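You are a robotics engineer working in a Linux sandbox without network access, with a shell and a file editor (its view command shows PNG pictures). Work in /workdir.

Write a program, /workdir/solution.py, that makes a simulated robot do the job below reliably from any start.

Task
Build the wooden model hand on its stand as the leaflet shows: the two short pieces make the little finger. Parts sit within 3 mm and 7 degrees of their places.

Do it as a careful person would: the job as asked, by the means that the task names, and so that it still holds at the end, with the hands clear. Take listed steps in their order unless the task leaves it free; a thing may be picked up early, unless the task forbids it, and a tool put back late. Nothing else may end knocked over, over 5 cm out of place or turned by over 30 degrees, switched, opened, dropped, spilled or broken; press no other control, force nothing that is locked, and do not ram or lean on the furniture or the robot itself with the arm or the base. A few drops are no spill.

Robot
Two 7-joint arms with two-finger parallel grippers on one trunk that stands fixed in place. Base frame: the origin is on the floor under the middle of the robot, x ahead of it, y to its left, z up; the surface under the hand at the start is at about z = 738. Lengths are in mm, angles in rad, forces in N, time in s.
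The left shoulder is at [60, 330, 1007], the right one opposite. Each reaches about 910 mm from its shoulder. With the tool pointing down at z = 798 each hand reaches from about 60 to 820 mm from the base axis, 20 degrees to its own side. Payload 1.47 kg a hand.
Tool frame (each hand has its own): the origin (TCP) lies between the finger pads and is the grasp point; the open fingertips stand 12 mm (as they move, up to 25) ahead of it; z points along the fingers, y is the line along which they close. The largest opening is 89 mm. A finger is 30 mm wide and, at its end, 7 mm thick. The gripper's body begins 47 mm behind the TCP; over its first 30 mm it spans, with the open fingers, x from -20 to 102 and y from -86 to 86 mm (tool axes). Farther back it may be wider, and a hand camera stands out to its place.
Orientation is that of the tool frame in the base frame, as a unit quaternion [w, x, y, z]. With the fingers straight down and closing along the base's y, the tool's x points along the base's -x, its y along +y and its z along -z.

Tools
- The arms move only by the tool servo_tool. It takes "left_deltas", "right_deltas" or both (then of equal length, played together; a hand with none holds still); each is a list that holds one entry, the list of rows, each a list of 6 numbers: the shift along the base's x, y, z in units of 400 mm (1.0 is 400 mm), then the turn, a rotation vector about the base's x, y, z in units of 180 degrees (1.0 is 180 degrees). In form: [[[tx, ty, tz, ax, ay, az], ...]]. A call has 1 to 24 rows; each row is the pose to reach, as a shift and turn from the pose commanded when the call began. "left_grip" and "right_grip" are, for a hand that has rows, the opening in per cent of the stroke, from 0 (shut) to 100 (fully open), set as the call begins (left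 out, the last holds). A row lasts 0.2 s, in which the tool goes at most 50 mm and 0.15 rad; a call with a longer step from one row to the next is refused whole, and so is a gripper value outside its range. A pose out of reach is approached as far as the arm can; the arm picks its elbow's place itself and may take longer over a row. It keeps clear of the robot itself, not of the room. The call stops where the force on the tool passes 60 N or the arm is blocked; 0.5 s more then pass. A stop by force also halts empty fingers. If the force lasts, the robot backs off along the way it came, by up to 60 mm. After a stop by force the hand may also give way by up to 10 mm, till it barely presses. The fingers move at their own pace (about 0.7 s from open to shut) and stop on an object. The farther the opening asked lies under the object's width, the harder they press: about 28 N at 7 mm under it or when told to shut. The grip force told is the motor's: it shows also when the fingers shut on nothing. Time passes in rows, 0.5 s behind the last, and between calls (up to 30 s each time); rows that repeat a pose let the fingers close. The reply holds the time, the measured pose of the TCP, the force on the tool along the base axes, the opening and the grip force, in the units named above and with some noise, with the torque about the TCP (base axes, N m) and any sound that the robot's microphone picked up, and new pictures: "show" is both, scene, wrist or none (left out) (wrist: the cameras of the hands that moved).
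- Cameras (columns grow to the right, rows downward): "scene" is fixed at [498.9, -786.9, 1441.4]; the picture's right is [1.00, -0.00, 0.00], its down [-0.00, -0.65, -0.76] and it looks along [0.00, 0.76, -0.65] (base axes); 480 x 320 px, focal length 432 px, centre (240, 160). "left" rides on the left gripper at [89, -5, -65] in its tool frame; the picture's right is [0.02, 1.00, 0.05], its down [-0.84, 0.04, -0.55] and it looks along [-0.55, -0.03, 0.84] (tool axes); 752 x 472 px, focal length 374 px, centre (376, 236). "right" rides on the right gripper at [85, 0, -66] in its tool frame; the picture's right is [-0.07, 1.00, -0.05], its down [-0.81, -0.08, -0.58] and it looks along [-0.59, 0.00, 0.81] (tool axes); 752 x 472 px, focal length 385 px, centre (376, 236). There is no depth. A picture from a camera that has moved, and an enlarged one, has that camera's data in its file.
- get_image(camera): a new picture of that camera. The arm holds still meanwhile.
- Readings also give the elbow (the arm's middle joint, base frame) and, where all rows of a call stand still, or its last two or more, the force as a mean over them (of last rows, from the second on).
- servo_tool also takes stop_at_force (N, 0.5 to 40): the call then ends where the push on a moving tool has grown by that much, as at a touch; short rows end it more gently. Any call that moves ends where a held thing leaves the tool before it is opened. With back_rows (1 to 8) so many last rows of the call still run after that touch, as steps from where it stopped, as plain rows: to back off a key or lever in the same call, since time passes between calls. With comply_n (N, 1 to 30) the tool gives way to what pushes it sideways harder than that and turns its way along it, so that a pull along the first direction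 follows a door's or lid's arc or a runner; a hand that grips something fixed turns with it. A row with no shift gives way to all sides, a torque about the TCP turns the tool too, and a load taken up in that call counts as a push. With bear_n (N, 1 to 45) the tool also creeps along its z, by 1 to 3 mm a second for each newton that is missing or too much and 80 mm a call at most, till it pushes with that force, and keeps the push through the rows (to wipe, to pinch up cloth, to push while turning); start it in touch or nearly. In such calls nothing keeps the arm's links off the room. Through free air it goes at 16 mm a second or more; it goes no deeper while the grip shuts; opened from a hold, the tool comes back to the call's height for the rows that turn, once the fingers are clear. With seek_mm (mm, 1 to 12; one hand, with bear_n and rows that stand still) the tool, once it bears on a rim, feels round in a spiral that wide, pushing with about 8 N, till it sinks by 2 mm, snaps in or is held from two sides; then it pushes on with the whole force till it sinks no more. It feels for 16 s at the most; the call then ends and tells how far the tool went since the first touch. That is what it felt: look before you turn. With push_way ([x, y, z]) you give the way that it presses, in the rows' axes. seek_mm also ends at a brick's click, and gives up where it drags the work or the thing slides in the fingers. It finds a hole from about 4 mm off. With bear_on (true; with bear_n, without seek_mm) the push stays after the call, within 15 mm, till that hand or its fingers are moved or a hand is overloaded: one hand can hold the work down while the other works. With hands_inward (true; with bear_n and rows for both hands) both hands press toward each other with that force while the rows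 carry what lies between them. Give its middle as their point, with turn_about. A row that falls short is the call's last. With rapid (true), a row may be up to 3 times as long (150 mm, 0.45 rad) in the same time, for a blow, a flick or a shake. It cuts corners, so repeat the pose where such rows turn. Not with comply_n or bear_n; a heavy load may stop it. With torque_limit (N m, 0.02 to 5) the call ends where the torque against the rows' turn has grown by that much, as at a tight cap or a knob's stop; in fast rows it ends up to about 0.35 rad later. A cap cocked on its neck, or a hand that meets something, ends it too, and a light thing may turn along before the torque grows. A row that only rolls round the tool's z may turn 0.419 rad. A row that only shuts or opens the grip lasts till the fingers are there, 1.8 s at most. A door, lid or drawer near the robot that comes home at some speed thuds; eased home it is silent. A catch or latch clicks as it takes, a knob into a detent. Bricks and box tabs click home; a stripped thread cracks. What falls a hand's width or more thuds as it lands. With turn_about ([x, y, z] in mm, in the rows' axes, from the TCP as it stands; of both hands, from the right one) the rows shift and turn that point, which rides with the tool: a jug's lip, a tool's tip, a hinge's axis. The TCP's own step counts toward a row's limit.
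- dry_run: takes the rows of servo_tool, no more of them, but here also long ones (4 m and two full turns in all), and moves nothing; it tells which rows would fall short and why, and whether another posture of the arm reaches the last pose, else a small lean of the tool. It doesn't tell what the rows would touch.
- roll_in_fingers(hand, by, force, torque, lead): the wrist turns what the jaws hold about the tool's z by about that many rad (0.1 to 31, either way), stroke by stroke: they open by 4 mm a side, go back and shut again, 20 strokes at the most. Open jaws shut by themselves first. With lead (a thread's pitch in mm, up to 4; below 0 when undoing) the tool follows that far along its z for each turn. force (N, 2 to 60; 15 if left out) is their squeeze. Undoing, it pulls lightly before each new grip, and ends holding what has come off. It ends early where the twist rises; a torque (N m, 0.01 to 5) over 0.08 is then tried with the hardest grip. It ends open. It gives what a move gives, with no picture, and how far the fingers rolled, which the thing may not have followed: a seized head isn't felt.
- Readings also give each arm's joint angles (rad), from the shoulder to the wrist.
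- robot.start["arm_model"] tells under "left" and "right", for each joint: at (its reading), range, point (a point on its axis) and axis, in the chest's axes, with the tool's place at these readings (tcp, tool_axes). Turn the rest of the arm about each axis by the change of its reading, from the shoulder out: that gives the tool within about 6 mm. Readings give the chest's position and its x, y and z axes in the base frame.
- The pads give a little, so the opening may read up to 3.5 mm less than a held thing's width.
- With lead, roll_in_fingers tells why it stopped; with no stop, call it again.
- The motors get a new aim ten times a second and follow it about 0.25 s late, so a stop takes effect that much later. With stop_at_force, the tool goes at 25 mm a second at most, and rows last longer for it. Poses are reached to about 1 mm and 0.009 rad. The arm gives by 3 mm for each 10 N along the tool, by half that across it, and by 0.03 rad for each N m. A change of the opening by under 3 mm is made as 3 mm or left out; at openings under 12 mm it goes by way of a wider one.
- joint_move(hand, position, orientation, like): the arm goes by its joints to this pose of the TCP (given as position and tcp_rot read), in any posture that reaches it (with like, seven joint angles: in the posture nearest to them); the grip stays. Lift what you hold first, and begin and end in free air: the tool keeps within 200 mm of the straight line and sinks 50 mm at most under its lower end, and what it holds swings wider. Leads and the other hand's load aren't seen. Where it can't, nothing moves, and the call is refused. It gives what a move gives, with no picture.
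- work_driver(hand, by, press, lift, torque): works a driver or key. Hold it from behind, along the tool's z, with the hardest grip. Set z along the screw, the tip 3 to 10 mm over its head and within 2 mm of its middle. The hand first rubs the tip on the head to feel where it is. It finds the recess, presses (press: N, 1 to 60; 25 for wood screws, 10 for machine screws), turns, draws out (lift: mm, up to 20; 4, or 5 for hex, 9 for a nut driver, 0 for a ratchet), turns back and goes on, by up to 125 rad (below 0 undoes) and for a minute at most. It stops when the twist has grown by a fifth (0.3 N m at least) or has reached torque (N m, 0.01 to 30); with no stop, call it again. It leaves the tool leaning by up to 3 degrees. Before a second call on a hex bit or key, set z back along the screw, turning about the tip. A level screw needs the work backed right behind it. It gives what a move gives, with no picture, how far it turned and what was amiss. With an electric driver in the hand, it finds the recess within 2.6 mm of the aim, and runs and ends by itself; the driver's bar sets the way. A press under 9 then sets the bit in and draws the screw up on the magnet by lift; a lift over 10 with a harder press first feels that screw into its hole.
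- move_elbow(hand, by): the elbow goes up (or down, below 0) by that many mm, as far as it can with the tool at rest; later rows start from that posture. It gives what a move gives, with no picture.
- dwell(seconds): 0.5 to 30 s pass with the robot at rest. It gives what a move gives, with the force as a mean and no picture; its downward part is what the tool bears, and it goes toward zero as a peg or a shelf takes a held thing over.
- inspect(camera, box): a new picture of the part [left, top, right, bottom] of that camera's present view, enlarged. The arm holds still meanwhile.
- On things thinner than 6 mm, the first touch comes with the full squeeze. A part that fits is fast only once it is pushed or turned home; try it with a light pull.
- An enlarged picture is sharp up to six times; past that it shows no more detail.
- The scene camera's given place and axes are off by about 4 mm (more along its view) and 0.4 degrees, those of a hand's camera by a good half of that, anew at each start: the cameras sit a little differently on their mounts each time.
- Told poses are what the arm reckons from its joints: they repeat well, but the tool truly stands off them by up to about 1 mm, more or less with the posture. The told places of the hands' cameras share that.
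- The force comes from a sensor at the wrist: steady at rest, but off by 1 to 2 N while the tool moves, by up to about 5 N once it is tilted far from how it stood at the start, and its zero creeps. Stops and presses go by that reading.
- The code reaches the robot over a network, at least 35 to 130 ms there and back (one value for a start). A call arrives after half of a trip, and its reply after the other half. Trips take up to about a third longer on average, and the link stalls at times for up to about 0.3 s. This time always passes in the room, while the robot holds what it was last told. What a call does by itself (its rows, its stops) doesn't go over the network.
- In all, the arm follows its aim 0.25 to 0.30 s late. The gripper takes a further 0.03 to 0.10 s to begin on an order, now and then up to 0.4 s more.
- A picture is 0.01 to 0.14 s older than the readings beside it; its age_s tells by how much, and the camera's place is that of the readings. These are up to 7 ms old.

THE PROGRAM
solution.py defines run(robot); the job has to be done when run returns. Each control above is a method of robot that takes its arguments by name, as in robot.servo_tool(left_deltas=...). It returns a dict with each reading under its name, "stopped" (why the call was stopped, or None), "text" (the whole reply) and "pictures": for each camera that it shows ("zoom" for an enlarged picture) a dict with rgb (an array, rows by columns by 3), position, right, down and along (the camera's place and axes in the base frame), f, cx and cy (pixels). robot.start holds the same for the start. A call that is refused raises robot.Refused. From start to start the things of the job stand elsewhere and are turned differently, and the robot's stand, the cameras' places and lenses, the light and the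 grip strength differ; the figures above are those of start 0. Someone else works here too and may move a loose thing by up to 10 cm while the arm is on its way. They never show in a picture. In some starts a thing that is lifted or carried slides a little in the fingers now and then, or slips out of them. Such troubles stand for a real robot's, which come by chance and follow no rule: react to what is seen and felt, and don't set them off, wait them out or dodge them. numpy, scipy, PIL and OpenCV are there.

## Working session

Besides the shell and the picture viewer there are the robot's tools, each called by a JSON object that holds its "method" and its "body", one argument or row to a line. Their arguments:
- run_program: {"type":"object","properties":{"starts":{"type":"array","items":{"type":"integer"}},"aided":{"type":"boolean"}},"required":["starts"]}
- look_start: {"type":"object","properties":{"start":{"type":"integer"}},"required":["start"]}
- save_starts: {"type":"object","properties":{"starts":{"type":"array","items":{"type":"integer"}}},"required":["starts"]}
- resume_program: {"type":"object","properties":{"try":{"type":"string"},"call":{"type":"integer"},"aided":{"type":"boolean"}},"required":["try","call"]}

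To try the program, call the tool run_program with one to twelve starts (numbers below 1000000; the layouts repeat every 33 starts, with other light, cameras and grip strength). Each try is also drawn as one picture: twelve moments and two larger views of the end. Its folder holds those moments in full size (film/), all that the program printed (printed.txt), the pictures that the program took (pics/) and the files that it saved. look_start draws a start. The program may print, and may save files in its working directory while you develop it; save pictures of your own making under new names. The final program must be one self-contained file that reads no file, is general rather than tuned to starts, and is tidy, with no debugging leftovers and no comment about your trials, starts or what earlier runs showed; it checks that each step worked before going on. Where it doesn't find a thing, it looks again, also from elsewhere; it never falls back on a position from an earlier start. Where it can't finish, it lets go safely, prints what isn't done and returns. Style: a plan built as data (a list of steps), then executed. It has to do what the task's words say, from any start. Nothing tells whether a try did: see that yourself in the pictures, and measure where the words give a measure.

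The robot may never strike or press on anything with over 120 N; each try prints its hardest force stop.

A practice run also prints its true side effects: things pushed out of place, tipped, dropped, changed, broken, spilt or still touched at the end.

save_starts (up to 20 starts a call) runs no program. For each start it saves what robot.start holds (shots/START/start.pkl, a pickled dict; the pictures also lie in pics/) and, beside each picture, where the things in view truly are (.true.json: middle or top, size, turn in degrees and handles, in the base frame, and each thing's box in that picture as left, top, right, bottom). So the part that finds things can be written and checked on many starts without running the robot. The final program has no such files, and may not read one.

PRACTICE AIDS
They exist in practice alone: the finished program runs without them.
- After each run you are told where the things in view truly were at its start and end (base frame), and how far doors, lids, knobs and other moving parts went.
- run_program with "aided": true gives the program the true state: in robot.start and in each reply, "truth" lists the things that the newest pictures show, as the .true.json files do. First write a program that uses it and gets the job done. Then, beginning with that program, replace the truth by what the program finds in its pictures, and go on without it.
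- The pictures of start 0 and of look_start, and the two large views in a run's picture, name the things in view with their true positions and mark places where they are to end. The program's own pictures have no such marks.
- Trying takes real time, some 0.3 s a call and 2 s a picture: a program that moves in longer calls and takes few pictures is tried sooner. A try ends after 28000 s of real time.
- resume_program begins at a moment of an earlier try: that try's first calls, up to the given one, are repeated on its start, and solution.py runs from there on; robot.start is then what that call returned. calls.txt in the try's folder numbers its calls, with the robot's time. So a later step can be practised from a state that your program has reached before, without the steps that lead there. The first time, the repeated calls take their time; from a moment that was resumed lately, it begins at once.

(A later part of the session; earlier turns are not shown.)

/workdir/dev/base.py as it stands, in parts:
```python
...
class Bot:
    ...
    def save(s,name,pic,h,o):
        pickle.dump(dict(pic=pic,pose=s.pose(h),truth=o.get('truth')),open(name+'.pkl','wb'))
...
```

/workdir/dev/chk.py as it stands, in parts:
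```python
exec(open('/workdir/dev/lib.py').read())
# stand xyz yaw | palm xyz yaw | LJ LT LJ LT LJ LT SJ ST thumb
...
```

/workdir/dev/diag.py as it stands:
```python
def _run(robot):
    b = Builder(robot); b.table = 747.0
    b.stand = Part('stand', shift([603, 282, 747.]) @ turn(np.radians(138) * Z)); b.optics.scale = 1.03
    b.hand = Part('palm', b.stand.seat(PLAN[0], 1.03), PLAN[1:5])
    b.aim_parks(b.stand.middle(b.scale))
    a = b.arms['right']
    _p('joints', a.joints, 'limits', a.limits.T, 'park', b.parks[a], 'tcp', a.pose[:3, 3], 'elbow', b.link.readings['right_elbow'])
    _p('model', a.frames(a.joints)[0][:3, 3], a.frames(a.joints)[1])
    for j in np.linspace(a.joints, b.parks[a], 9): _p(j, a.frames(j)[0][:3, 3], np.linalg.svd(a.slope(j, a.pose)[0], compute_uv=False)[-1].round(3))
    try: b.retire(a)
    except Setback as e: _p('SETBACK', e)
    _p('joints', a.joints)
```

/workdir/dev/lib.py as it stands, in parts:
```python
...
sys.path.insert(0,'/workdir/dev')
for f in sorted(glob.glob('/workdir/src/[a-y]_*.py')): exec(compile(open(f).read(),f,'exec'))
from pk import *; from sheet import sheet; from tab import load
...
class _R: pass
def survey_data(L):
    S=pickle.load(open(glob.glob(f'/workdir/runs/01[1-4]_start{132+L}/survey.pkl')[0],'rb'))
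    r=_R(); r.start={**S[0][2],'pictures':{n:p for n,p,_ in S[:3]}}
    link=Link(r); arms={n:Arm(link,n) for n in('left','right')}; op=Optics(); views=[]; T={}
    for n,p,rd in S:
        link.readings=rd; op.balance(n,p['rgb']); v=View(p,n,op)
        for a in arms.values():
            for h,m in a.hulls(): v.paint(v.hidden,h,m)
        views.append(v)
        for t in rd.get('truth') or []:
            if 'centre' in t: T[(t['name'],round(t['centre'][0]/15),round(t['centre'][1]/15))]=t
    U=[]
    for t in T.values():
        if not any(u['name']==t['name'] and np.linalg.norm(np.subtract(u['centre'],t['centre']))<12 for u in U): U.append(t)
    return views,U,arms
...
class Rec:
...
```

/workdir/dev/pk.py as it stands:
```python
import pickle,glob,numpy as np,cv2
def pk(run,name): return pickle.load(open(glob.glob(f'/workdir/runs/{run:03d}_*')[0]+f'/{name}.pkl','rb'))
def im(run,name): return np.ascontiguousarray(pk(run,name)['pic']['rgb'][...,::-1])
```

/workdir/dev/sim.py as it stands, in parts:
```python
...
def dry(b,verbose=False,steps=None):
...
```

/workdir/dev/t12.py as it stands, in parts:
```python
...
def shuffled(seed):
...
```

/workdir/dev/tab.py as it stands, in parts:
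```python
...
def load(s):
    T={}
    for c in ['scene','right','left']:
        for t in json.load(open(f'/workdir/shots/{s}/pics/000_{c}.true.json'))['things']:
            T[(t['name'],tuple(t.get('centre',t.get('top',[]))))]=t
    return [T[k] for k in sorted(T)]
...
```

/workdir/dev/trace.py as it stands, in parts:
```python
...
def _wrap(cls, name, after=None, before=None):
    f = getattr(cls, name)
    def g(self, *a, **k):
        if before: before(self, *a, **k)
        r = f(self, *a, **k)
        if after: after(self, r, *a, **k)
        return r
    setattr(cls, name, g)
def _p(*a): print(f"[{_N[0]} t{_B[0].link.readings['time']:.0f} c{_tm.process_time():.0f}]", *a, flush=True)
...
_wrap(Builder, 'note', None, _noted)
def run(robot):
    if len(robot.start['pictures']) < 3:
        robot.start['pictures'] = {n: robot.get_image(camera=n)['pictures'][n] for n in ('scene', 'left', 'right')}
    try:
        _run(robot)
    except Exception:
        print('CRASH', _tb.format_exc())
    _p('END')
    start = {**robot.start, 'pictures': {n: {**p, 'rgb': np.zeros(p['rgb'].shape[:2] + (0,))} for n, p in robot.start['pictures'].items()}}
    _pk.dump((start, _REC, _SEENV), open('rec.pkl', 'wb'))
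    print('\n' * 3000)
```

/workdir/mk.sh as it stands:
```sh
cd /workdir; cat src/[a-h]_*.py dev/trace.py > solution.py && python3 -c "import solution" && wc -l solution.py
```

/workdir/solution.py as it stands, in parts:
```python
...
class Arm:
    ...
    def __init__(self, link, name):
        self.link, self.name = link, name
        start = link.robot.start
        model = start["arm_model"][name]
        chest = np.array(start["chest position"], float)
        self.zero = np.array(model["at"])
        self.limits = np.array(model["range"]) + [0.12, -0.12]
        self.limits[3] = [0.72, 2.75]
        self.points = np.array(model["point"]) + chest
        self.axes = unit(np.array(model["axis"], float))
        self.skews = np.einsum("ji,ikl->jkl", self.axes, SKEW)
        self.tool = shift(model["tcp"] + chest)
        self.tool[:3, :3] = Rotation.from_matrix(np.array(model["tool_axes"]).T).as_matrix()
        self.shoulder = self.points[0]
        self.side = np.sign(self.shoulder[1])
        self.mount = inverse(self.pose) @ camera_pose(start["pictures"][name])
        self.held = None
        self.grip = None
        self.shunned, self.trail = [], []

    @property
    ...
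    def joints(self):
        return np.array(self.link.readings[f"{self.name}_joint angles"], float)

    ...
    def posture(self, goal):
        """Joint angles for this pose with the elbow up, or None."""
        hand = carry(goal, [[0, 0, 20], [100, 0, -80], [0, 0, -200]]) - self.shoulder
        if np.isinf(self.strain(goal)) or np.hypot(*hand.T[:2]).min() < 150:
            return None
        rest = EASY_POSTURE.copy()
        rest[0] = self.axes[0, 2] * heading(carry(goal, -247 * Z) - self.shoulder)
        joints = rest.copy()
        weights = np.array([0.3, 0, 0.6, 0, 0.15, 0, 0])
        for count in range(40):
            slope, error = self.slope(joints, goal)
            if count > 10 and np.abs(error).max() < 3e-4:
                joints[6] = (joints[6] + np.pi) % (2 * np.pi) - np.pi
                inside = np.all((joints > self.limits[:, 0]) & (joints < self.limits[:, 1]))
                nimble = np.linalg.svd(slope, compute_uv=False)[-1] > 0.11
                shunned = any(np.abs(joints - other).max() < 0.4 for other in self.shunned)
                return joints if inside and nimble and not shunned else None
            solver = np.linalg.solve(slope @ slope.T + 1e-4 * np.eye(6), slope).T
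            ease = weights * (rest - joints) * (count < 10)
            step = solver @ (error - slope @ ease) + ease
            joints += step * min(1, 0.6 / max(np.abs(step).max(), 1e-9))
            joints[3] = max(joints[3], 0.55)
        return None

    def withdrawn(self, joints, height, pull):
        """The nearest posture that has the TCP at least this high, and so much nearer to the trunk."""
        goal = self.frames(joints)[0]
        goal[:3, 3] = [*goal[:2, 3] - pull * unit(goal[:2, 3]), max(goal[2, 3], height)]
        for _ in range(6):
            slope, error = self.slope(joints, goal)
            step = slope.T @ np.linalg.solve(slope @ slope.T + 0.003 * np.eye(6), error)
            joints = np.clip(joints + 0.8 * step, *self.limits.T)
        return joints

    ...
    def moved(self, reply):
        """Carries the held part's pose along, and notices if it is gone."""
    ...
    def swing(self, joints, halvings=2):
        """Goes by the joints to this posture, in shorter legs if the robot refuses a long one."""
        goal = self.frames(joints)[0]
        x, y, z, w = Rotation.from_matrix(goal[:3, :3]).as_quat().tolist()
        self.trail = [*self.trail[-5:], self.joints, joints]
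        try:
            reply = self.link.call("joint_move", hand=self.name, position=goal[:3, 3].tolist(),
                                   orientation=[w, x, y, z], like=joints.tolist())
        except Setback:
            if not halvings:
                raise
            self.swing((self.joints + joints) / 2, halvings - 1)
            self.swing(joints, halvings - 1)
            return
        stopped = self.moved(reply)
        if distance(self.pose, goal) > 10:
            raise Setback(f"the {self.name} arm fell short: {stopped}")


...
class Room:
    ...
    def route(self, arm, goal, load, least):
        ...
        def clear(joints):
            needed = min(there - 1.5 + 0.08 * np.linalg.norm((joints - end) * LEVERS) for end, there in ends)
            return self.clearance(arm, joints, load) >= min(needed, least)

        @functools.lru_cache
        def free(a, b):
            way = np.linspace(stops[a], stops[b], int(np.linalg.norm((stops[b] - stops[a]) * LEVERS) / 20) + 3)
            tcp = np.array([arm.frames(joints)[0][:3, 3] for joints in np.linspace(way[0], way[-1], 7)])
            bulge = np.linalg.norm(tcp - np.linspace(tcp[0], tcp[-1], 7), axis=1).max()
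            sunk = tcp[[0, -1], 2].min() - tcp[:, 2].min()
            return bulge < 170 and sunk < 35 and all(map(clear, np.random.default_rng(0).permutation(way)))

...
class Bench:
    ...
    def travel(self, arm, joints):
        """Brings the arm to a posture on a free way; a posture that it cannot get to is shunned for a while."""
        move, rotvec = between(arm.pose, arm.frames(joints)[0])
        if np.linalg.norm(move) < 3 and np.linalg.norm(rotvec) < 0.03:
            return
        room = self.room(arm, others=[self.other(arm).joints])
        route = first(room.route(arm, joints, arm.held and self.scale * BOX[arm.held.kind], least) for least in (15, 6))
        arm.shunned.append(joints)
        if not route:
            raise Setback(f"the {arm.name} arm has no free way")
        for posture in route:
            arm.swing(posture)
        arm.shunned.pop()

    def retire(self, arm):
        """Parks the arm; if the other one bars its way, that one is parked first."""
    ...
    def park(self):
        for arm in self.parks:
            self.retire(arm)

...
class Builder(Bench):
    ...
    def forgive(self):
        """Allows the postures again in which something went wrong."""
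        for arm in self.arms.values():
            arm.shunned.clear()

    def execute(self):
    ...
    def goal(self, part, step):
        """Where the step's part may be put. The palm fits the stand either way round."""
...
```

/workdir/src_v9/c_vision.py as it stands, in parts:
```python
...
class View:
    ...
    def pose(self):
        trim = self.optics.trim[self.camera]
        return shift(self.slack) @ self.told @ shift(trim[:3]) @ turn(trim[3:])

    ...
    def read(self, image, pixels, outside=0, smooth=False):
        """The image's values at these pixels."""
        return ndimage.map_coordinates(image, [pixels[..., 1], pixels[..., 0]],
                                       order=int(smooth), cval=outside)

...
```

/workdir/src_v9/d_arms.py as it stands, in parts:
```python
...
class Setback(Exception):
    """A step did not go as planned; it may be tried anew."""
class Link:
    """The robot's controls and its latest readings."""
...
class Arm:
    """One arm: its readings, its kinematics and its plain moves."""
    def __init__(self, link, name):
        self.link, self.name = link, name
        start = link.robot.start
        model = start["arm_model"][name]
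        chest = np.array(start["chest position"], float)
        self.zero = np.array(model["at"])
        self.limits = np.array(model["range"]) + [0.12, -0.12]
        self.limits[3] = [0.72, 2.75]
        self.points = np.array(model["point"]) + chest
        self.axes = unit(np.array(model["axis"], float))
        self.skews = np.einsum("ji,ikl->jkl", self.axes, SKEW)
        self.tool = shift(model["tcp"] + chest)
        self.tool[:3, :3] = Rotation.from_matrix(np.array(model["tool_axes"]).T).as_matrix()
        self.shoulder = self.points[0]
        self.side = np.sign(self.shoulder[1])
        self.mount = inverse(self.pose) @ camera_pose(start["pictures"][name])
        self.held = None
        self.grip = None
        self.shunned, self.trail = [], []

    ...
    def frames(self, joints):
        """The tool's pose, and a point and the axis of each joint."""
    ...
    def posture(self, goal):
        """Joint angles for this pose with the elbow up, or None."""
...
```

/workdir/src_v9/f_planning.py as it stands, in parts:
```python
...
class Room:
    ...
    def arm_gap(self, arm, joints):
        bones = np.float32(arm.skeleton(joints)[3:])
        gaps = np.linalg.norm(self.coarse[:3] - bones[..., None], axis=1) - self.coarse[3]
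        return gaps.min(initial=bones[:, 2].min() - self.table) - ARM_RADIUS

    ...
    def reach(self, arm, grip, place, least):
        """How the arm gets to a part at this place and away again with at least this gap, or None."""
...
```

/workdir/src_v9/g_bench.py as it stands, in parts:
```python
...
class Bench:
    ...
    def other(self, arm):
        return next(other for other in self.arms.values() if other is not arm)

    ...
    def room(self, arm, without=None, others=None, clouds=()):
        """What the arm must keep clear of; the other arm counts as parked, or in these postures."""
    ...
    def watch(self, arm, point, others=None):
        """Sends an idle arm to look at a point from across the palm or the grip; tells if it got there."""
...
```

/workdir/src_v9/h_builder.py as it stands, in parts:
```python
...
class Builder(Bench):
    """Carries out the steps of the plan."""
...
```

```bash
cd /workdir && cat > dev/t22.py <<'E'
# posture statistics in dry runs with a watch at every put
exec(open('/workdir/dev/t12.py').read().split("if __name__=='__main__':\n    for seed")[0])
rows=[]
for seed in range(int(sys.argv[1]),int(sys.argv[2]),int(sys.argv[3])):
    b=shuffled(seed); tag=[0]; W=[0,0]
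    for a in b.arms.values():
        def sw(j,h=2,a=a,f=a.swing):
            e=a.frames(j)[1][3]; rows.append(np.r_[seed,tag[0],a.side,j,e]); return f(j,h)
        a.swing=sw
    sd=b.set_down
    def sd2(arm,reach,step,goal):
        tag[0]=1; W[0]+=b.watch(b.other(arm),reach.place.pose[:3,3]+20*Z,reach[3:]); W[1]+=1; tag[0]=0
        return sd(arm,reach,step,goal)
    b.set_down=sd2
    print(seed,dry(b)[:14],W,end=' | ',flush=True)
np.save(f'/tmp/post{sys.argv[1]}.npy',np.array(rows))
E
(timeout 560 python3 dev/t22.py 1000 1033 2 > /tmp/a.txt 2>&1 &) ; timeout 560 python3 dev/t22.py 1001 1033 2 > /tmp/b.txt 2>&1; sleep 15; cat /tmp/a.txt /tmp/b.txt; ls /tmp/post*
```

```text
1000 ok   74s j69 l [11, 11] | 1002 ok   30s j47 l [10, 10] | 1004 ok   33s j71 r [10, 10] | 1006 ok   93s j66 r [11, 11] | 1008 ok   42s j69 r [10, 10] | 1010 ok   47s j66 r [10, 10] | 1012 ok   34s j61 r [10, 10] | 1014 ok   41s j69 l [10, 10] | 1016 ok   61s j66 r [11, 11] | 1018 ok   66s j50 r [10, 10] | 1001 ok   76s j68 r [10, 10] | 1003 ok   56s j61 r [10, 10] | 1005 ok   71s j77 r [11, 11] | 1007 ok   55s j57 r [10, 10] | 1009 ok   61s j49 r [10, 10] | 1011 ok   66s j60 l [10, 10] | 1013 ok   51s j62 l [10, 10] | 1015 ok   70s j63 r [10, 10] | ls: cannot access '/tmp/post*': No such file or directory
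```

```bash
cd /workdir && sed -i "s|^np.save(f'/tmp/post|    np.save(f'/tmp/post|" dev/t22.py && (timeout 540 python3 dev/t22.py 1014 1047 2 > /tmp/a.txt 2>&1 &) ; cd /workdir; timeout 540 python3 dev/t22.py 1015 1047 2 > /tmp/b.txt 2>&1; sleep 3; python3 - <<'E'
import numpy as np,glob
np.set_printoptions(precision=2,suppress=True,linewidth=170)
R=np.vstack([np.load(f) for f in glob.glob('/tmp/post*.npy')])
for tag in (0,1):
    r=R[R[:,1]==tag]; print(tag,len(r),'|j2|',np.percentile(abs(r[:,5]),[50,90,99,100]),'j1',np.percentile(r[:,4],[0,50,90,99,100]),'elbow z',np.percentile(r[:,12],[0,1,10,50]))
print(R[(abs(R[:,5])>0.6)|(R[:,12]<1080)][:25])
E
```

```text
0 787 |j2| [0.04 0.1  1.1  1.16] j1 [-1.24  0.19  0.64  0.89  1.01] elbow z [1117.61 1144.91 1204.55 1278.56]
1 291 |j2| [0.08 0.61 1.72 1.87] j1 [-1.88  0.26  0.78  1.02  1.34] elbow z [ 905.64  972.98 1131.33 1262.  ]
[[1015.      1.      1.      0.93   -1.33   -1.27    2.33    0.09    0.67   -2.14  -68.33  584.83 1091.71]
 [1015.      1.      1.      1.81   -1.87   -1.87    2.29   -0.56    0.19   -2.27  174.21  585.57  905.64]
 [1015.      0.      1.      0.91   -1.15   -0.97    2.68   -0.44   -0.07   -1.33  -62.86  557.68 1154.15]
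 [1015.      1.      1.      1.83   -1.64   -1.69    2.35   -0.19    0.15   -2.35  185.4   598.6   979.35]
 [1015.      0.      1.      0.93   -1.18   -1.15    2.37    0.33    0.65   -2.2   -58.41  568.93 1139.21]
 [1015.      1.      1.      0.03   -0.71   -0.6     2.4     0.84    1.12   -2.04  -98.07  364.88 1256.75]
 [1015.      1.      1.      1.84   -1.65   -1.71    2.4    -0.22    0.09   -2.34  187.26  597.47  977.  ]
 [1015.      0.      1.      0.03   -0.71   -0.6     2.4     0.84    1.12   -2.04  -98.07  364.88 1256.75]
 [1015.      1.      1.      0.04   -0.72   -0.61    2.42    0.83    1.1    -2.04  -98.68  365.97 1256.21]
 [1015.      1.      1.      1.85   -1.65   -1.74    2.45   -0.25    0.03   -2.33  190.43  595.54  973.63]
 [1015.      0.      1.      1.28   -1.02   -1.16    2.49   -0.15   -0.11   -1.56   37.99  572.39 1178.37]
 [1015.      1.      1.      1.83   -1.55   -1.61    2.36   -0.03    0.15   -2.39  186.1   599.68 1009.88]
 [1015.      0.      1.      0.93   -1.12   -1.09    2.37    0.44    0.64   -2.22  -53.69  560.59 1156.97]
 [1015.      1.      1.      1.84   -1.56   -1.62    2.42   -0.05    0.08   -2.39  188.18  598.72 1007.25]
 [1015.      0.      1.      0.94   -1.12   -1.1     2.41    0.43    0.6    -2.22  -52.86  561.96 1155.48]
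 [1015.      1.      1.      1.85   -1.6    -1.68    2.46   -0.16    0.02   -2.34  191.39  596.72  991.71]
 [1015.      0.      1.      0.94   -1.15   -1.14    2.44    0.35    0.56   -2.19  -52.98  567.4  1146.53]
 [1017.      1.     -1.      2.38   -1.56   -1.69    2.44   -0.12   -0.33   -2.25  308.63 -493.9  1005.22]
 [1017.      0.     -1.      1.33   -1.11   -1.15    2.43    0.36    0.41   -2.12   45.79 -586.44 1157.49]
 [1017.      1.     -1.      1.3    -1.12   -1.15    2.41    0.34    0.46   -2.11   38.28 -587.27 1155.14]
 [1017.      1.     -1.      2.34   -1.57   -1.7     2.41   -0.15   -0.26   -2.24  301.36 -504.33 1001.13]
 [1017.      0.     -1.      1.3    -1.12   -1.15    2.41    0.34    0.46   -2.11   38.28 -587.27 1155.14]
 [1017.      1.     -1.      2.43   -1.48   -1.62    2.47   -0.04   -0.4    -2.23  314.91 -482.14 1030.79]
 [1017.      0.     -1.      1.36   -1.06   -1.1     2.45    0.42    0.36   -2.1    54.01 -577.82 1171.81]
 [1017.      1.     -1.      2.38   -1.48   -1.61    2.44   -0.03   -0.33   -2.23  306.89 -494.46 1033.2 ]]
```

```bash
cd /workdir && diff -rq src src_v9; python3 - <<'E'
import sys
sys.path.insert(0,'/workdir/dev'); from ed import sub
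sub('d',('''        self.shunned, self.trail = [], []
''','''        self.shunned, self.barred, self.trail = [], [], []
'''),
('''                inside = np.all((joints > self.limits[:, 0]) & (joints < self.limits[:, 1]))
''','''                inside = np.all((joints > self.limits[:, 0]) & (joints < self.limits[:, 1]))
                elbow_up = abs(joints[2]) < 0.8
'''),
('''return joints if inside and nimble and not shunned else None''','''return joints if inside and elbow_up and nimble and not shunned else None'''),
('''        goal = self.frames(joints)[0]
        x, y, z, w = Rotation.from_matrix(goal[:3, :3]).as_quat().tolist()
        self.trail = [*self.trail[-5:], self.joints, joints]
''','''        goal, leg = self.frames(joints)[0], [self.joints, joints]
        x, y, z, w = Rotation.from_matrix(goal[:3, :3]).as_quat().tolist()
'''),
('''            return
        stopped = self.moved(reply)
''','''            return
        self.trail = self.trail[-5:] + leg
        stopped = self.moved(reply)
'''))
sub('f',('''        def free(a, b):
''','''        def free(a, b):
            if any(np.allclose(leg, [stops[a], stops[b]], atol=0.1) for leg in arm.barred):
                return False
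'''))
sub('g',('''"""Brings the arm to a posture on a free way; a posture that it cannot get to is shunned for a while."""''',
'''"""Brings the arm to a posture on a free way; a goal or a leg that fails is avoided for a while."""'''),
('''        for posture in route:
            arm.swing(posture)
''','''        for posture in route:
            arm.barred.append([arm.joints, posture])
            arm.swing(posture)
            arm.barred.pop()
'''))
sub('h',('''        """Allows the postures again in which something went wrong."""
        for arm in self.arms.values():
            arm.shunned.clear()
''','''        """Allows the postures and the ways again with which something went wrong."""
        for arm in self.arms.values():
            arm.shunned.clear()
            arm.barred.clear()
'''))
E
python3 - <<'E'
s=open('/workdir/dev/diag.py').read()
s=s[:s.index("    _p('model'")]+'''    for k in range(25):
        try: b.park(); break
        except Setback as e: _p('SETBACK', k, e)
    _p('joints', a.joints)
'''
open('/workdir/dev/diag.py','w').write(s)
E
diff -r src src_v9 | grep -c '^[<>]'; cat src/[a-h]_*.py dev/trace.py dev/diag.py > solution.py; python3 -c "import solution"
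```

```text
18
```

{"method": "resume_program", "body": {
  "try": "039_start522",
  "call": 265
}}

```text
start 522: the program ran to its end; ended at 430 s after 6 calls; force stops 0; side effects: none; picture: runs/041_start522/film.png
truly, at the start (base frame, mm): wrist stand middle [575.0, 240.0, 780.0], turned -40.0 degrees; wooden palm middle [720.0, 61.0, 797.0], turned -125.0 degrees; long finger joint middle [405.0, 447.0, 773.0], turned 17.0 degrees; long fingertip middle [682.0, 152.0, 774.0], turned -162.0 degrees; long finger joint middle [470.0, 172.0, 773.0], turned -49.0 degrees; long fingertip middle [330.0, 231.0, 774.0], turned -103.0 degrees; long finger joint middle [387.0, 249.0, 785.0], turned 156.0 degrees; long fingertip middle [614.0, 68.0, 774.0], turned -58.0 degrees; short finger joint middle [539.0, 350.0, 767.0], turned 87.0 degrees; short fingertip middle [303.0, 279.0, 767.0], turned -167.0 degrees; thick thumb middle [485.0, 139.0, 777.0], turned -24.0 degrees; peg board middle [434.0, 327.0, 758.0], turned -32.0 degrees; door lever middle [360.0, 949.0, 1029.0], turned to -0.0 degrees (shut 0.0, open 40.0); grooved post middle [851.0, 23.0, 831.0], turned -20.0 degrees
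truly, at the end (base frame, mm): wrist stand middle [603.0, 282.0, 780.0], turned -42.0 degrees; wooden palm middle [608.0, 277.0, 845.0], turned 138.0 degrees; long finger joint middle [594.0, 290.0, 901.0], turned 141.0 degrees; long fingertip middle [682.0, 152.0, 774.0], turned -162.0 degrees; long finger joint middle [611.0, 275.0, 905.0], turned 104.0 degrees; long fingertip middle [330.0, 231.0, 774.0], turned -103.0 degrees; long finger joint middle [628.0, 260.0, 900.0], turned -55.0 degrees; long fingertip middle [614.0, 68.0, 774.0], turned -58.0 degrees; short finger joint middle [539.0, 350.0, 767.0], turned 87.0 degrees; thick thumb middle [654.0, 236.0, 856.0], turned 32.0 degrees; peg board middle [434.0, 327.0, 758.0], turned -32.0 degrees; leaflet middle [743.0, 462.0, 883.0], turned -29.0 degrees; grooved post middle [851.0, 23.0, 831.0], turned -20.0 degrees; grooved post middle [872.0, 81.0, 831.0], turned -20.0 degrees
truly, parts that move: door lever turns from 0 (shut) to 40 (open) degrees: -0 at the start, -0 to -0 on the way, -0 at the end
```

```bash
cd /workdir && grep -v '^$' $(ls -d runs/*_start522 | tail -1)/printed.txt | sed 's/joint_move was refused: it found no way there; nothing moved//' | cut -c1-200 | head -40
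```

```text
[0 t428 c2] joints [ 2.02  1.84 -1.51  2.25  0.19 -0.99  1.96] limits [[-2.93 -1.9  -2.93  0.72 -2.93 -1.54 -2.93]
 [ 2.93  1.94  2.93  2.75  2.93  2.99  2.93]] park [-0.79 -0.19 -0.05  2.35  1.25  1.92 -1.86] tcp [459.9 169.  945.1] elbow [-16.1, -54.0, 926.0]
[0 t428 c2]   REFUSED  right [459.9, 169.0, 945.1] [2.023, 1.841, -1.513, 2.253, 0.192, -0.993, 1.96] [356.51 131.83 947.  ] [ 2.43  1.82 -1.41  2.61  0.2  -0.95  1.97]
[0 t428 c2]   REFUSED  right [459.9, 169.0, 945.1] [2.023, 1.841, -1.513, 2.253, 0.192, -0.993, 1.96] [405.76 155.87 945.82] [ 2.22  1.83 -1.46  2.43  0.19 -0.97  1.97]
[0 t428 c2]   REFUSED  right [459.9, 169.0, 945.1] [2.023, 1.841, -1.513, 2.253, 0.192, -0.993, 1.96] [432.26 164.24 945.56] [ 2.12  1.84 -1.49  2.34  0.19 -0.98  1.96]
[0 t428 c3] SETBACK 0 the right arm has no free way
[0 t428 c3] SETBACK 1 the right arm has no free way
[0 t428 c4] SETBACK 2 the right arm has no free way
[0 t428 c5] SETBACK 3 the right arm has no free way
[0 t428 c5] SETBACK 4 the right arm has no free way
[0 t428 c6] SETBACK 5 the right arm has no free way
[0 t428 c7] SETBACK 6 the right arm has no free way
[0 t428 c7] SETBACK 7 the right arm has no free way
[0 t428 c8] SETBACK 8 the right arm has no free way
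[0 t428 c9] SETBACK 9 the right arm has no free way
[0 t428 c9] SETBACK 10 the right arm has no free way
[0 t428 c10] SETBACK 11 the right arm has no free way
[0 t428 c11] SETBACK 12 the right arm has no free way
[0 t428 c11] SETBACK 13 the right arm has no free way
[0 t428 c12] SETBACK 14 the right arm has no free way
[0 t428 c13] SETBACK 15 the right arm has no free way
[0 t428 c13] SETBACK 16 the right arm has no free way
[0 t428 c14] SETBACK 17 the right arm has no free way
[0 t428 c15] SETBACK 18 the right arm has no free way
[0 t428 c15] SETBACK 19 the right arm has no free way
[0 t428 c16] SETBACK 20 the right arm has no free way
[0 t428 c17] SETBACK 21 the right arm has no free way
[0 t428 c17] SETBACK 22 the right arm has no free way
[0 t428 c18] SETBACK 23 the right arm has no free way
[0 t428 c19] SETBACK 24 the right arm has no free way
[0 t428 c19] joints [ 2.02  1.84 -1.51  2.25  0.19 -0.99  1.96]
[0 t428 c19] END
```

```bash
cd /workdir && cat > dev/t23.py <<'E'
exec(open('/workdir/dev/lib.py').read().replace('/workdir/src/','/workdir/src_v9/'))
R=Rec('041_start522'); rb=_R(); rb.start={**R.start,'pictures':{n:{**p,'rgb':np.zeros(p['rgb'].shape[:2]+(3,),np.uint8)} for n,p in R.start['pictures'].items()}}
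b=Builder(rb); a=b.arms['right']; b.table=747.
print(R.start['text'][:900])
j=a.posture(a.pose); print('now',a.joints,'\nplanned',j); print(a.pose)
print(a.frames(j)[1]); room=b.room(a); print(room.arm_gap(a,j),room.arm_gap(a,a.joints))
print(R.start['arm_model']['right']['range'])
l=b.arms['left']; print(l.joints,l.frames(l.joints)[1])
E
python3 dev/t23.py; sed -n '255,266p' runs/039_start522/calls.txt | tr '\n' ';'; python3 - <<'E'
import json,glob
for f in sorted(glob.glob('/workdir/runs/039_start522/pics/2[89]*_zoom.json'))[-9:]:
    d=json.load(open(f)); print(f[-13:],{k:v for k,v in d.items() if k in('position','camera')})
E
```

```text
time: 428.0
left_position: [421.1, 460.9, 1091.8]
left_tcp_rot: [0.256, 0.843, -0.172, 0.442]
left_ft_force: [-0.3, -1.6, 0.6]
left_moment: [0.17, 0.02, 0.18]
left_opening: 27.3
left_grip_force: 0.0
left_joint angles: [-0.813, -0.449, -0.086, 2.412, 1.054, 1.408, -1.609]
left_elbow: [2.2, 274.9, 1293.8]
right_position: [459.9, 169.0, 945.1]
right_tcp_rot: [-0.349, 0.676, 0.177, 0.624]
right_ft_force: [-0.6, 2.0, -2.1]
right_moment: [0.21, -0.22, -0.3]
right_opening: 44.1
right_grip_force: 0.1
right_joint angles: [2.023, 1.841, -1.513, 2.253, 0.192, -0.993, 1.96]
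right_elbow: [-16.1, -54.0, 926.0]
chest position: [0.0, 0.1, 1006.8]
chest axes: [[1.0, 0.0, 0.0], [0.0, 1.0, 0.0], [0.0, 0.0, 1.0]]
now [ 2.02  1.84 -1.51  2.25  0.19 -0.99  1.96] 
planned [ 0.97  0.78  0.02  2.13  0.22 -1.37  0.19]
[[  0.16   0.68   0.72 459.9 ]
 [ -0.2   -0.69   0.69 169.  ]
 [  0.97  -0.25   0.02 945.1 ]
 [  0.     0.     0.     1.  ]]
[[  60.   -329.9  1006.8 ]
 [  60.   -329.9  1006.8 ]
 [ 176.5  -160.27 1215.38]
 [ 196.87 -128.93 1178.54]
 [ 279.97    2.61  863.65]
 [ 279.97    2.61  863.65]
 [ 351.97   65.17  941.69]]
46.649963 -71.81626
[[-3.05433, 3.05433], [-2.02458, 2.05949], [-3.05433, 3.05433], [-0.05236, 3.15905], [-3.05433, 3.05433], [-1.65806, 3.10669], [-3.05433, 3.05433]]
[-0.81 -0.45 -0.09  2.41  1.05  1.41 -1.61] [[  60.    330.1  1006.8 ]
 [  60.    330.1  1006.8 ]
 [ -27.38  237.72 1270.78]
 [   1.68  275.04 1293.45]
 [ 221.12  542.69 1233.75]
 [ 221.12  542.69 1233.75]
 [ 322.29  548.2  1163.69]]
255 412.9 s servo_tool;256 414.7 s servo_tool;257 416.8 s servo_tool;258 416.9 s inspect;259 416.9 s inspect;260 417.0 s inspect;261 417.3 s inspect;262 417.4 s inspect;263 417.5 s inspect;264 422.5 s servo_tool;265 429.4 s joint_move;284_zoom.json {'position': [519.2, 347.7, 1006.5]}
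285_zoom.json {'position': [428.2, 101.7, 1023.8]}
286_zoom.json {'position': [932.3, -358.5, 1376.2]}
291_zoom.json {'position': [518.8, 347.7, 1067.6]}
292_zoom.json {'position': [428.7, 101.3, 1023.7]}
293_zoom.json {'position': [932.3, -358.5, 1376.2]}
294_zoom.json {'position': [518.9, 347.7, 1067.5]}
295_zoom.json {'position': [428.7, 101.3, 1023.7]}
296_zoom.json {'position': [932.3, -358.5, 1376.2]}
```

```bash
cd /workdir && cat > dev/t24.py <<'E'
exec(open('/workdir/dev/lib.py').read().replace('/workdir/src/','/workdir/src_v9/'))
rows=[]
for f in sorted(glob.glob('/workdir/runs/0[23]*/rec.pkl')):
    try: start,recs,_=pickle.load(open(f,'rb'))
    except Exception: continue
    rb=_R(); rb.start=start; link=Link(rb); arms=[Arm(link,n) for n in('left','right')]; seen=set()
    for r in recs:
        if r['who']!='state': continue
        link.readings=r['readings']
        for a in arms:
            key=(a.name,tuple(a.joints.round(1)))
            if key in seen: continue
            seen.add(key); j=a.posture(a.pose)
            if j is None: continue
            d=np.abs(j-a.joints).max(); rows.append(np.r_[d,j])
            if d>0.45: print(f[14:26],r['n'],a.name,j,a.joints)
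rows=np.array(rows); np.save('/tmp/dev.npy',rows); print(len(rows))
lo=rows[rows[:,6]<-0.8]; print(lo[np.argsort(lo[:,6])][:14])
print('twisted',(abs(rows[:,3])>.8).sum())
E
timeout 550 python3 dev/t24.py | tail -45
```

```text
020_start211 249 left [ 0.46  0.42  0.03  2.74 -0.27 -1.46 -0.89] [-0.64  0.98  1.23  2.79 -0.15 -1.29 -1.79]
020_start213 242 left [ 0.6   0.48  0.05  2.62 -0.12 -1.38 -0.85] [-0.26  0.8   1.    2.63 -0.06 -1.33 -1.49]
022_start293 186 right [ 0.8   0.35 -0.42  2.32 -0.09 -0.19  0.29] [ 0.76  0.35 -0.28  2.3   0.42 -0.18 -0.17]
023_start302 225 right [ 0.4   0.84 -0.06  2.17 -0.14 -1.52  0.37] [ 1.64  1.02 -1.22  2.36 -2.96  1.21 -1.97]
023_start302 471 right [ 0.22  0.72 -0.08  2.12 -0.8  -1.25 -0.55] [ 0.96  1.13 -1.04  2.02 -0.46 -1.64  0.1 ]
023_start302 554 right [ 0.38  0.74 -0.08  2.21 -0.19 -1.47  0.4 ] [ 2.39 -1.72 -1.72  2.34 -0.3  -1.07 -1.21]
023_start305 453 left [ 0.79  0.73  0.06  2.23  0.36 -1.51  0.09] [-0.68  1.54  1.4   2.43  2.9   1.29  1.93]
028_start368 329 right [ 0.36  0.75 -0.08  2.17 -0.24 -1.47  0.33] [ 1.69  1.18 -1.36  2.35 -3.01  1.22 -1.83]
029_start379 326 left [ 0.12  0.63 -0.12  2.38 -0.79 -1.49 -0.68] [ 1.88 -1.63 -1.72  2.64 -0.13 -0.57 -2.41]
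029_start383 230 right [ 0.49  0.63 -0.06  2.4  -0.62 -1.39 -0.69] [ 2.44 -1.4  -1.85  2.57 -0.27 -0.82 -2.05]
030_start388 146 right [ 0.32  0.51  0.01  2.46 -0.34 -1.23 -0.96] [-0.16  0.58  0.55  2.49 -0.3  -1.16 -1.25]
030_start388 241 left [ 0.24  0.68 -0.18  2.22 -0.91 -1.43 -0.63] [-1.13  1.6   1.46  2.53  0.01 -0.41 -2.57]
031_start412 228 right [ 0.36  0.67 -0.02  2.21 -0.54 -1.25 -0.79] [ 1.29  1.36 -1.3   2.11 -0.16 -1.6   0.3 ]
031_start424 260 left [ 0.49  0.65  0.02  2.27 -0.22 -1.25 -0.82] [ 1.51  1.49 -1.4   2.22 -0.02 -1.41  0.54]
032_start452 71 right [ 0.85  0.92 -0.68  1.47 -0.29 -0.11  0.89] [ 0.89  0.94 -0.66  1.48  0.18 -0.11  0.45]
033_start467 153 right [-0.16  0.9   0.55  1.59  0.05 -0.29  0.08] [-0.19  0.93  0.7   1.56  0.46 -0.29 -0.39]
033_start478 617 left [ 0.15  0.58 -0.16  2.42 -0.84 -1.37 -0.65] [ 1.92 -1.47 -1.72  2.65 -0.02 -0.58 -2.36]
2393
[[ 2.82  0.4   0.84 -0.06  2.17 -0.14 -1.52  0.37]
 [ 2.8   0.79  0.73  0.06  2.23  0.36 -1.51  0.09]
 [ 2.25  0.12  0.63 -0.12  2.38 -0.79 -1.49 -0.68]
 [ 2.45  0.38  0.74 -0.08  2.21 -0.19 -1.47  0.4 ]
 [ 2.77  0.36  0.75 -0.08  2.17 -0.24 -1.47  0.33]
 [ 1.2   0.46  0.42  0.03  2.74 -0.27 -1.46 -0.89]
 [ 1.93  0.24  0.68 -0.18  2.22 -0.91 -1.43 -0.63]
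 [ 2.03  0.49  0.63 -0.06  2.4  -0.62 -1.39 -0.69]
 [ 0.01  0.44  0.59  0.04  2.59 -0.19 -1.38 -0.91]
 [ 0.96  0.6   0.48  0.05  2.62 -0.12 -1.38 -0.85]
 [ 2.05  0.15  0.58 -0.16  2.42 -0.84 -1.37 -0.65]
 [ 0.38  0.12  0.56 -0.17  2.4  -0.89 -1.36 -0.62]
 [ 0.    0.51  0.64  0.03  2.43 -0.13 -1.31 -0.91]
 [ 0.02  0.65  0.53  0.14  2.53  0.08 -1.31 -0.93]]
twisted 27
```

```bash
cd /workdir && python3 - <<'E'
import numpy as np
r=np.load('/tmp/dev.npy')
for a,b in ((-1.6,-1.3),(-1.3,-1.2),(-1.2,-1.1),(-1.1,-1),(-1,-.8),(-.8,-.4),(-.4,.4),(.4,2.3),(2.3,2.6),(2.6,3.1)):
    m=(r[:,6]>=a)&(r[:,6]<b); print(a,b,m.sum(),(r[m,0]>.2).sum(),(r[m,0]>.45).sum(),r[m,0].max().round(2) if m.any() else '')
E
grep -n "self.limits\[3\]" src/d_arms.py; sed -n '/def swing/,$p' src/d_arms.py; sed -n '/def travel/,/def retire/p' src/g_bench.py
```

```text
-1.6 -1.3 15 11 10 2.82
-1.3 -1.2 10 4 4 1.42
-1.2 -1.1 10 0 0 0.05
-1.1 -1 7 0 0 0.03
-1 -0.8 21 0 0 0.03
-0.8 -0.4 25 0 0 0.18
-0.4 0.4 322 37 3 0.51
0.4 2.3 1982 20 0 0.41
2.3 2.6 1 0 0 0.01
2.6 3.1 0 0 0 
44:        self.limits[3] = [0.72, 2.75]
    def swing(self, joints, halvings=2):
        """Goes by the joints to this posture, in shorter legs if the robot refuses a long one."""
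        goal, leg = self.frames(joints)[0], [self.joints, joints]
        x, y, z, w = Rotation.from_matrix(goal[:3, :3]).as_quat().tolist()
        try:
            reply = self.link.call("joint_move", hand=self.name, position=goal[:3, 3].tolist(),
                                   orientation=[w, x, y, z], like=joints.tolist())
        except Setback:
            if not halvings:
                raise
            self.swing((self.joints + joints) / 2, halvings - 1)
            self.swing(joints, halvings - 1)
            return
        self.trail = self.trail[-5:] + leg
        stopped = self.moved(reply)
        if distance(self.pose, goal) > 10:
            raise Setback(f"the {self.name} arm fell short: {stopped}")


    def travel(self, arm, joints):
        """Brings the arm to a posture on a free way; a goal or a leg that fails is avoided for a while."""
        move, rotvec = between(arm.pose, arm.frames(joints)[0])
        if np.linalg.norm(move) < 3 and np.linalg.norm(rotvec) < 0.03:
            return
        room = self.room(arm, others=[self.other(arm).joints])
        route = first(room.route(arm, joints, arm.held and self.scale * BOX[arm.held.kind], least) for least in (15, 6))
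        arm.shunned.append(joints)
        if not route:
            raise Setback(f"the {arm.name} arm has no free way")
        for posture in route:
            arm.barred.append([arm.joints, posture])
            arm.swing(posture)
            arm.barred.pop()
        arm.shunned.pop()

    def retire(self, arm):
```

```bash
cd /workdir && python3 - <<'E'
import sys
sys.path.insert(0,'/workdir/dev'); from ed import sub
sub('d',('''        self.limits[3] = [0.72, 2.75]
''','''        self.limits[3] = [0.72, 2.75]
        self.limits[5, 0] = -1.12
'''))
sub('g',('''            arm.barred.append([arm.joints, posture])
            arm.swing(posture)
''','''            former = arm.joints
            arm.barred.append([former, posture])
            arm.swing(posture)
            if np.abs(arm.joints - posture)[:4].max() > 0.6:
                arm.swing(former)
                raise Setback(f"the {arm.name} arm took another posture than planned")
'''))
E
diff -r src_v9 src | grep '^[<>]' | cut -c1-130
(timeout 540 python3 dev/t12.py 1000 1033 2 > /tmp/a.txt 2>&1 &) ; timeout 540 python3 dev/t12.py 1001 1033 2 > /tmp/b.txt 2>&1; sleep 5; cat /tmp/a.txt /tmp/b.txt | cut -c1-16 | tr '\n' ';'
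```

```text
>         self.limits[5, 0] = -1.12
<         self.shunned, self.trail = [], []
>         self.shunned, self.barred, self.trail = [], [], []
>                 elbow_up = abs(joints[2]) < 0.8
<                 return joints if inside and nimble and not shunned else None
>                 return joints if inside and elbow_up and nimble and not shunned else None
<         goal = self.frames(joints)[0]
>         goal, leg = self.frames(joints)[0], [self.joints, joints]
<         self.trail = [*self.trail[-5:], self.joints, joints]
>         self.trail = self.trail[-5:] + leg
>             if any(np.allclose(leg, [stops[a], stops[b]], atol=0.1) for leg in arm.barred):
>                 return False
<         """Brings the arm to a posture on a free way; a posture that it cannot get to is shunned for a while."""
>         """Brings the arm to a posture on a free way; a goal or a leg that fails is avoided for a while."""
>             former = arm.joints
>             arm.barred.append([former, posture])
>             if np.abs(arm.joints - posture)[:4].max() > 0.6:
>                 arm.swing(former)
>                 raise Setback(f"the {arm.name} arm took another posture than planned")
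>             arm.barred.pop()
<         """Allows the postures again in which something went wrong."""
>         """Allows the postures and the ways again with which something went wrong."""
>             arm.barred.clear()
1000 ok   71s j3;1002 ok   29s j2;1004 ok   27s j2;1006 ok   98s j4;1008 ok   33s j2;1010 ok   46s j3;1012 ok   29s j3;1014 ok   39s j2;1016 ok   68s j3;1018 ok   72s j2;1001 ok   74s j3;1003 ok   57s j3;1005 ok   60s j4;1007 ok   52s j3;1009 ok   68s j2;1011 ok   67s j3;1013 ok   54s j3;1015 ok   73s j3;
```

```bash
cd /workdir && python3 - <<'E'
s=open('dev/trace.py').read()
s=s.replace("def run(robot):\n    if len","""def _swung(a, r, j, *h):
    if np.abs(a.joints - j)[:4].max() > 0.25: _p('  DEVIATED', a.name, j, a.joints)
_wrap(Arm, 'swing', _swung)
def run(robot):
    if len""")
open('dev/trace.py','w').write(s)
E
rm -rf src_v10; cp -r src src_v10; sh mk.sh
```

```text
2244 solution.py
```

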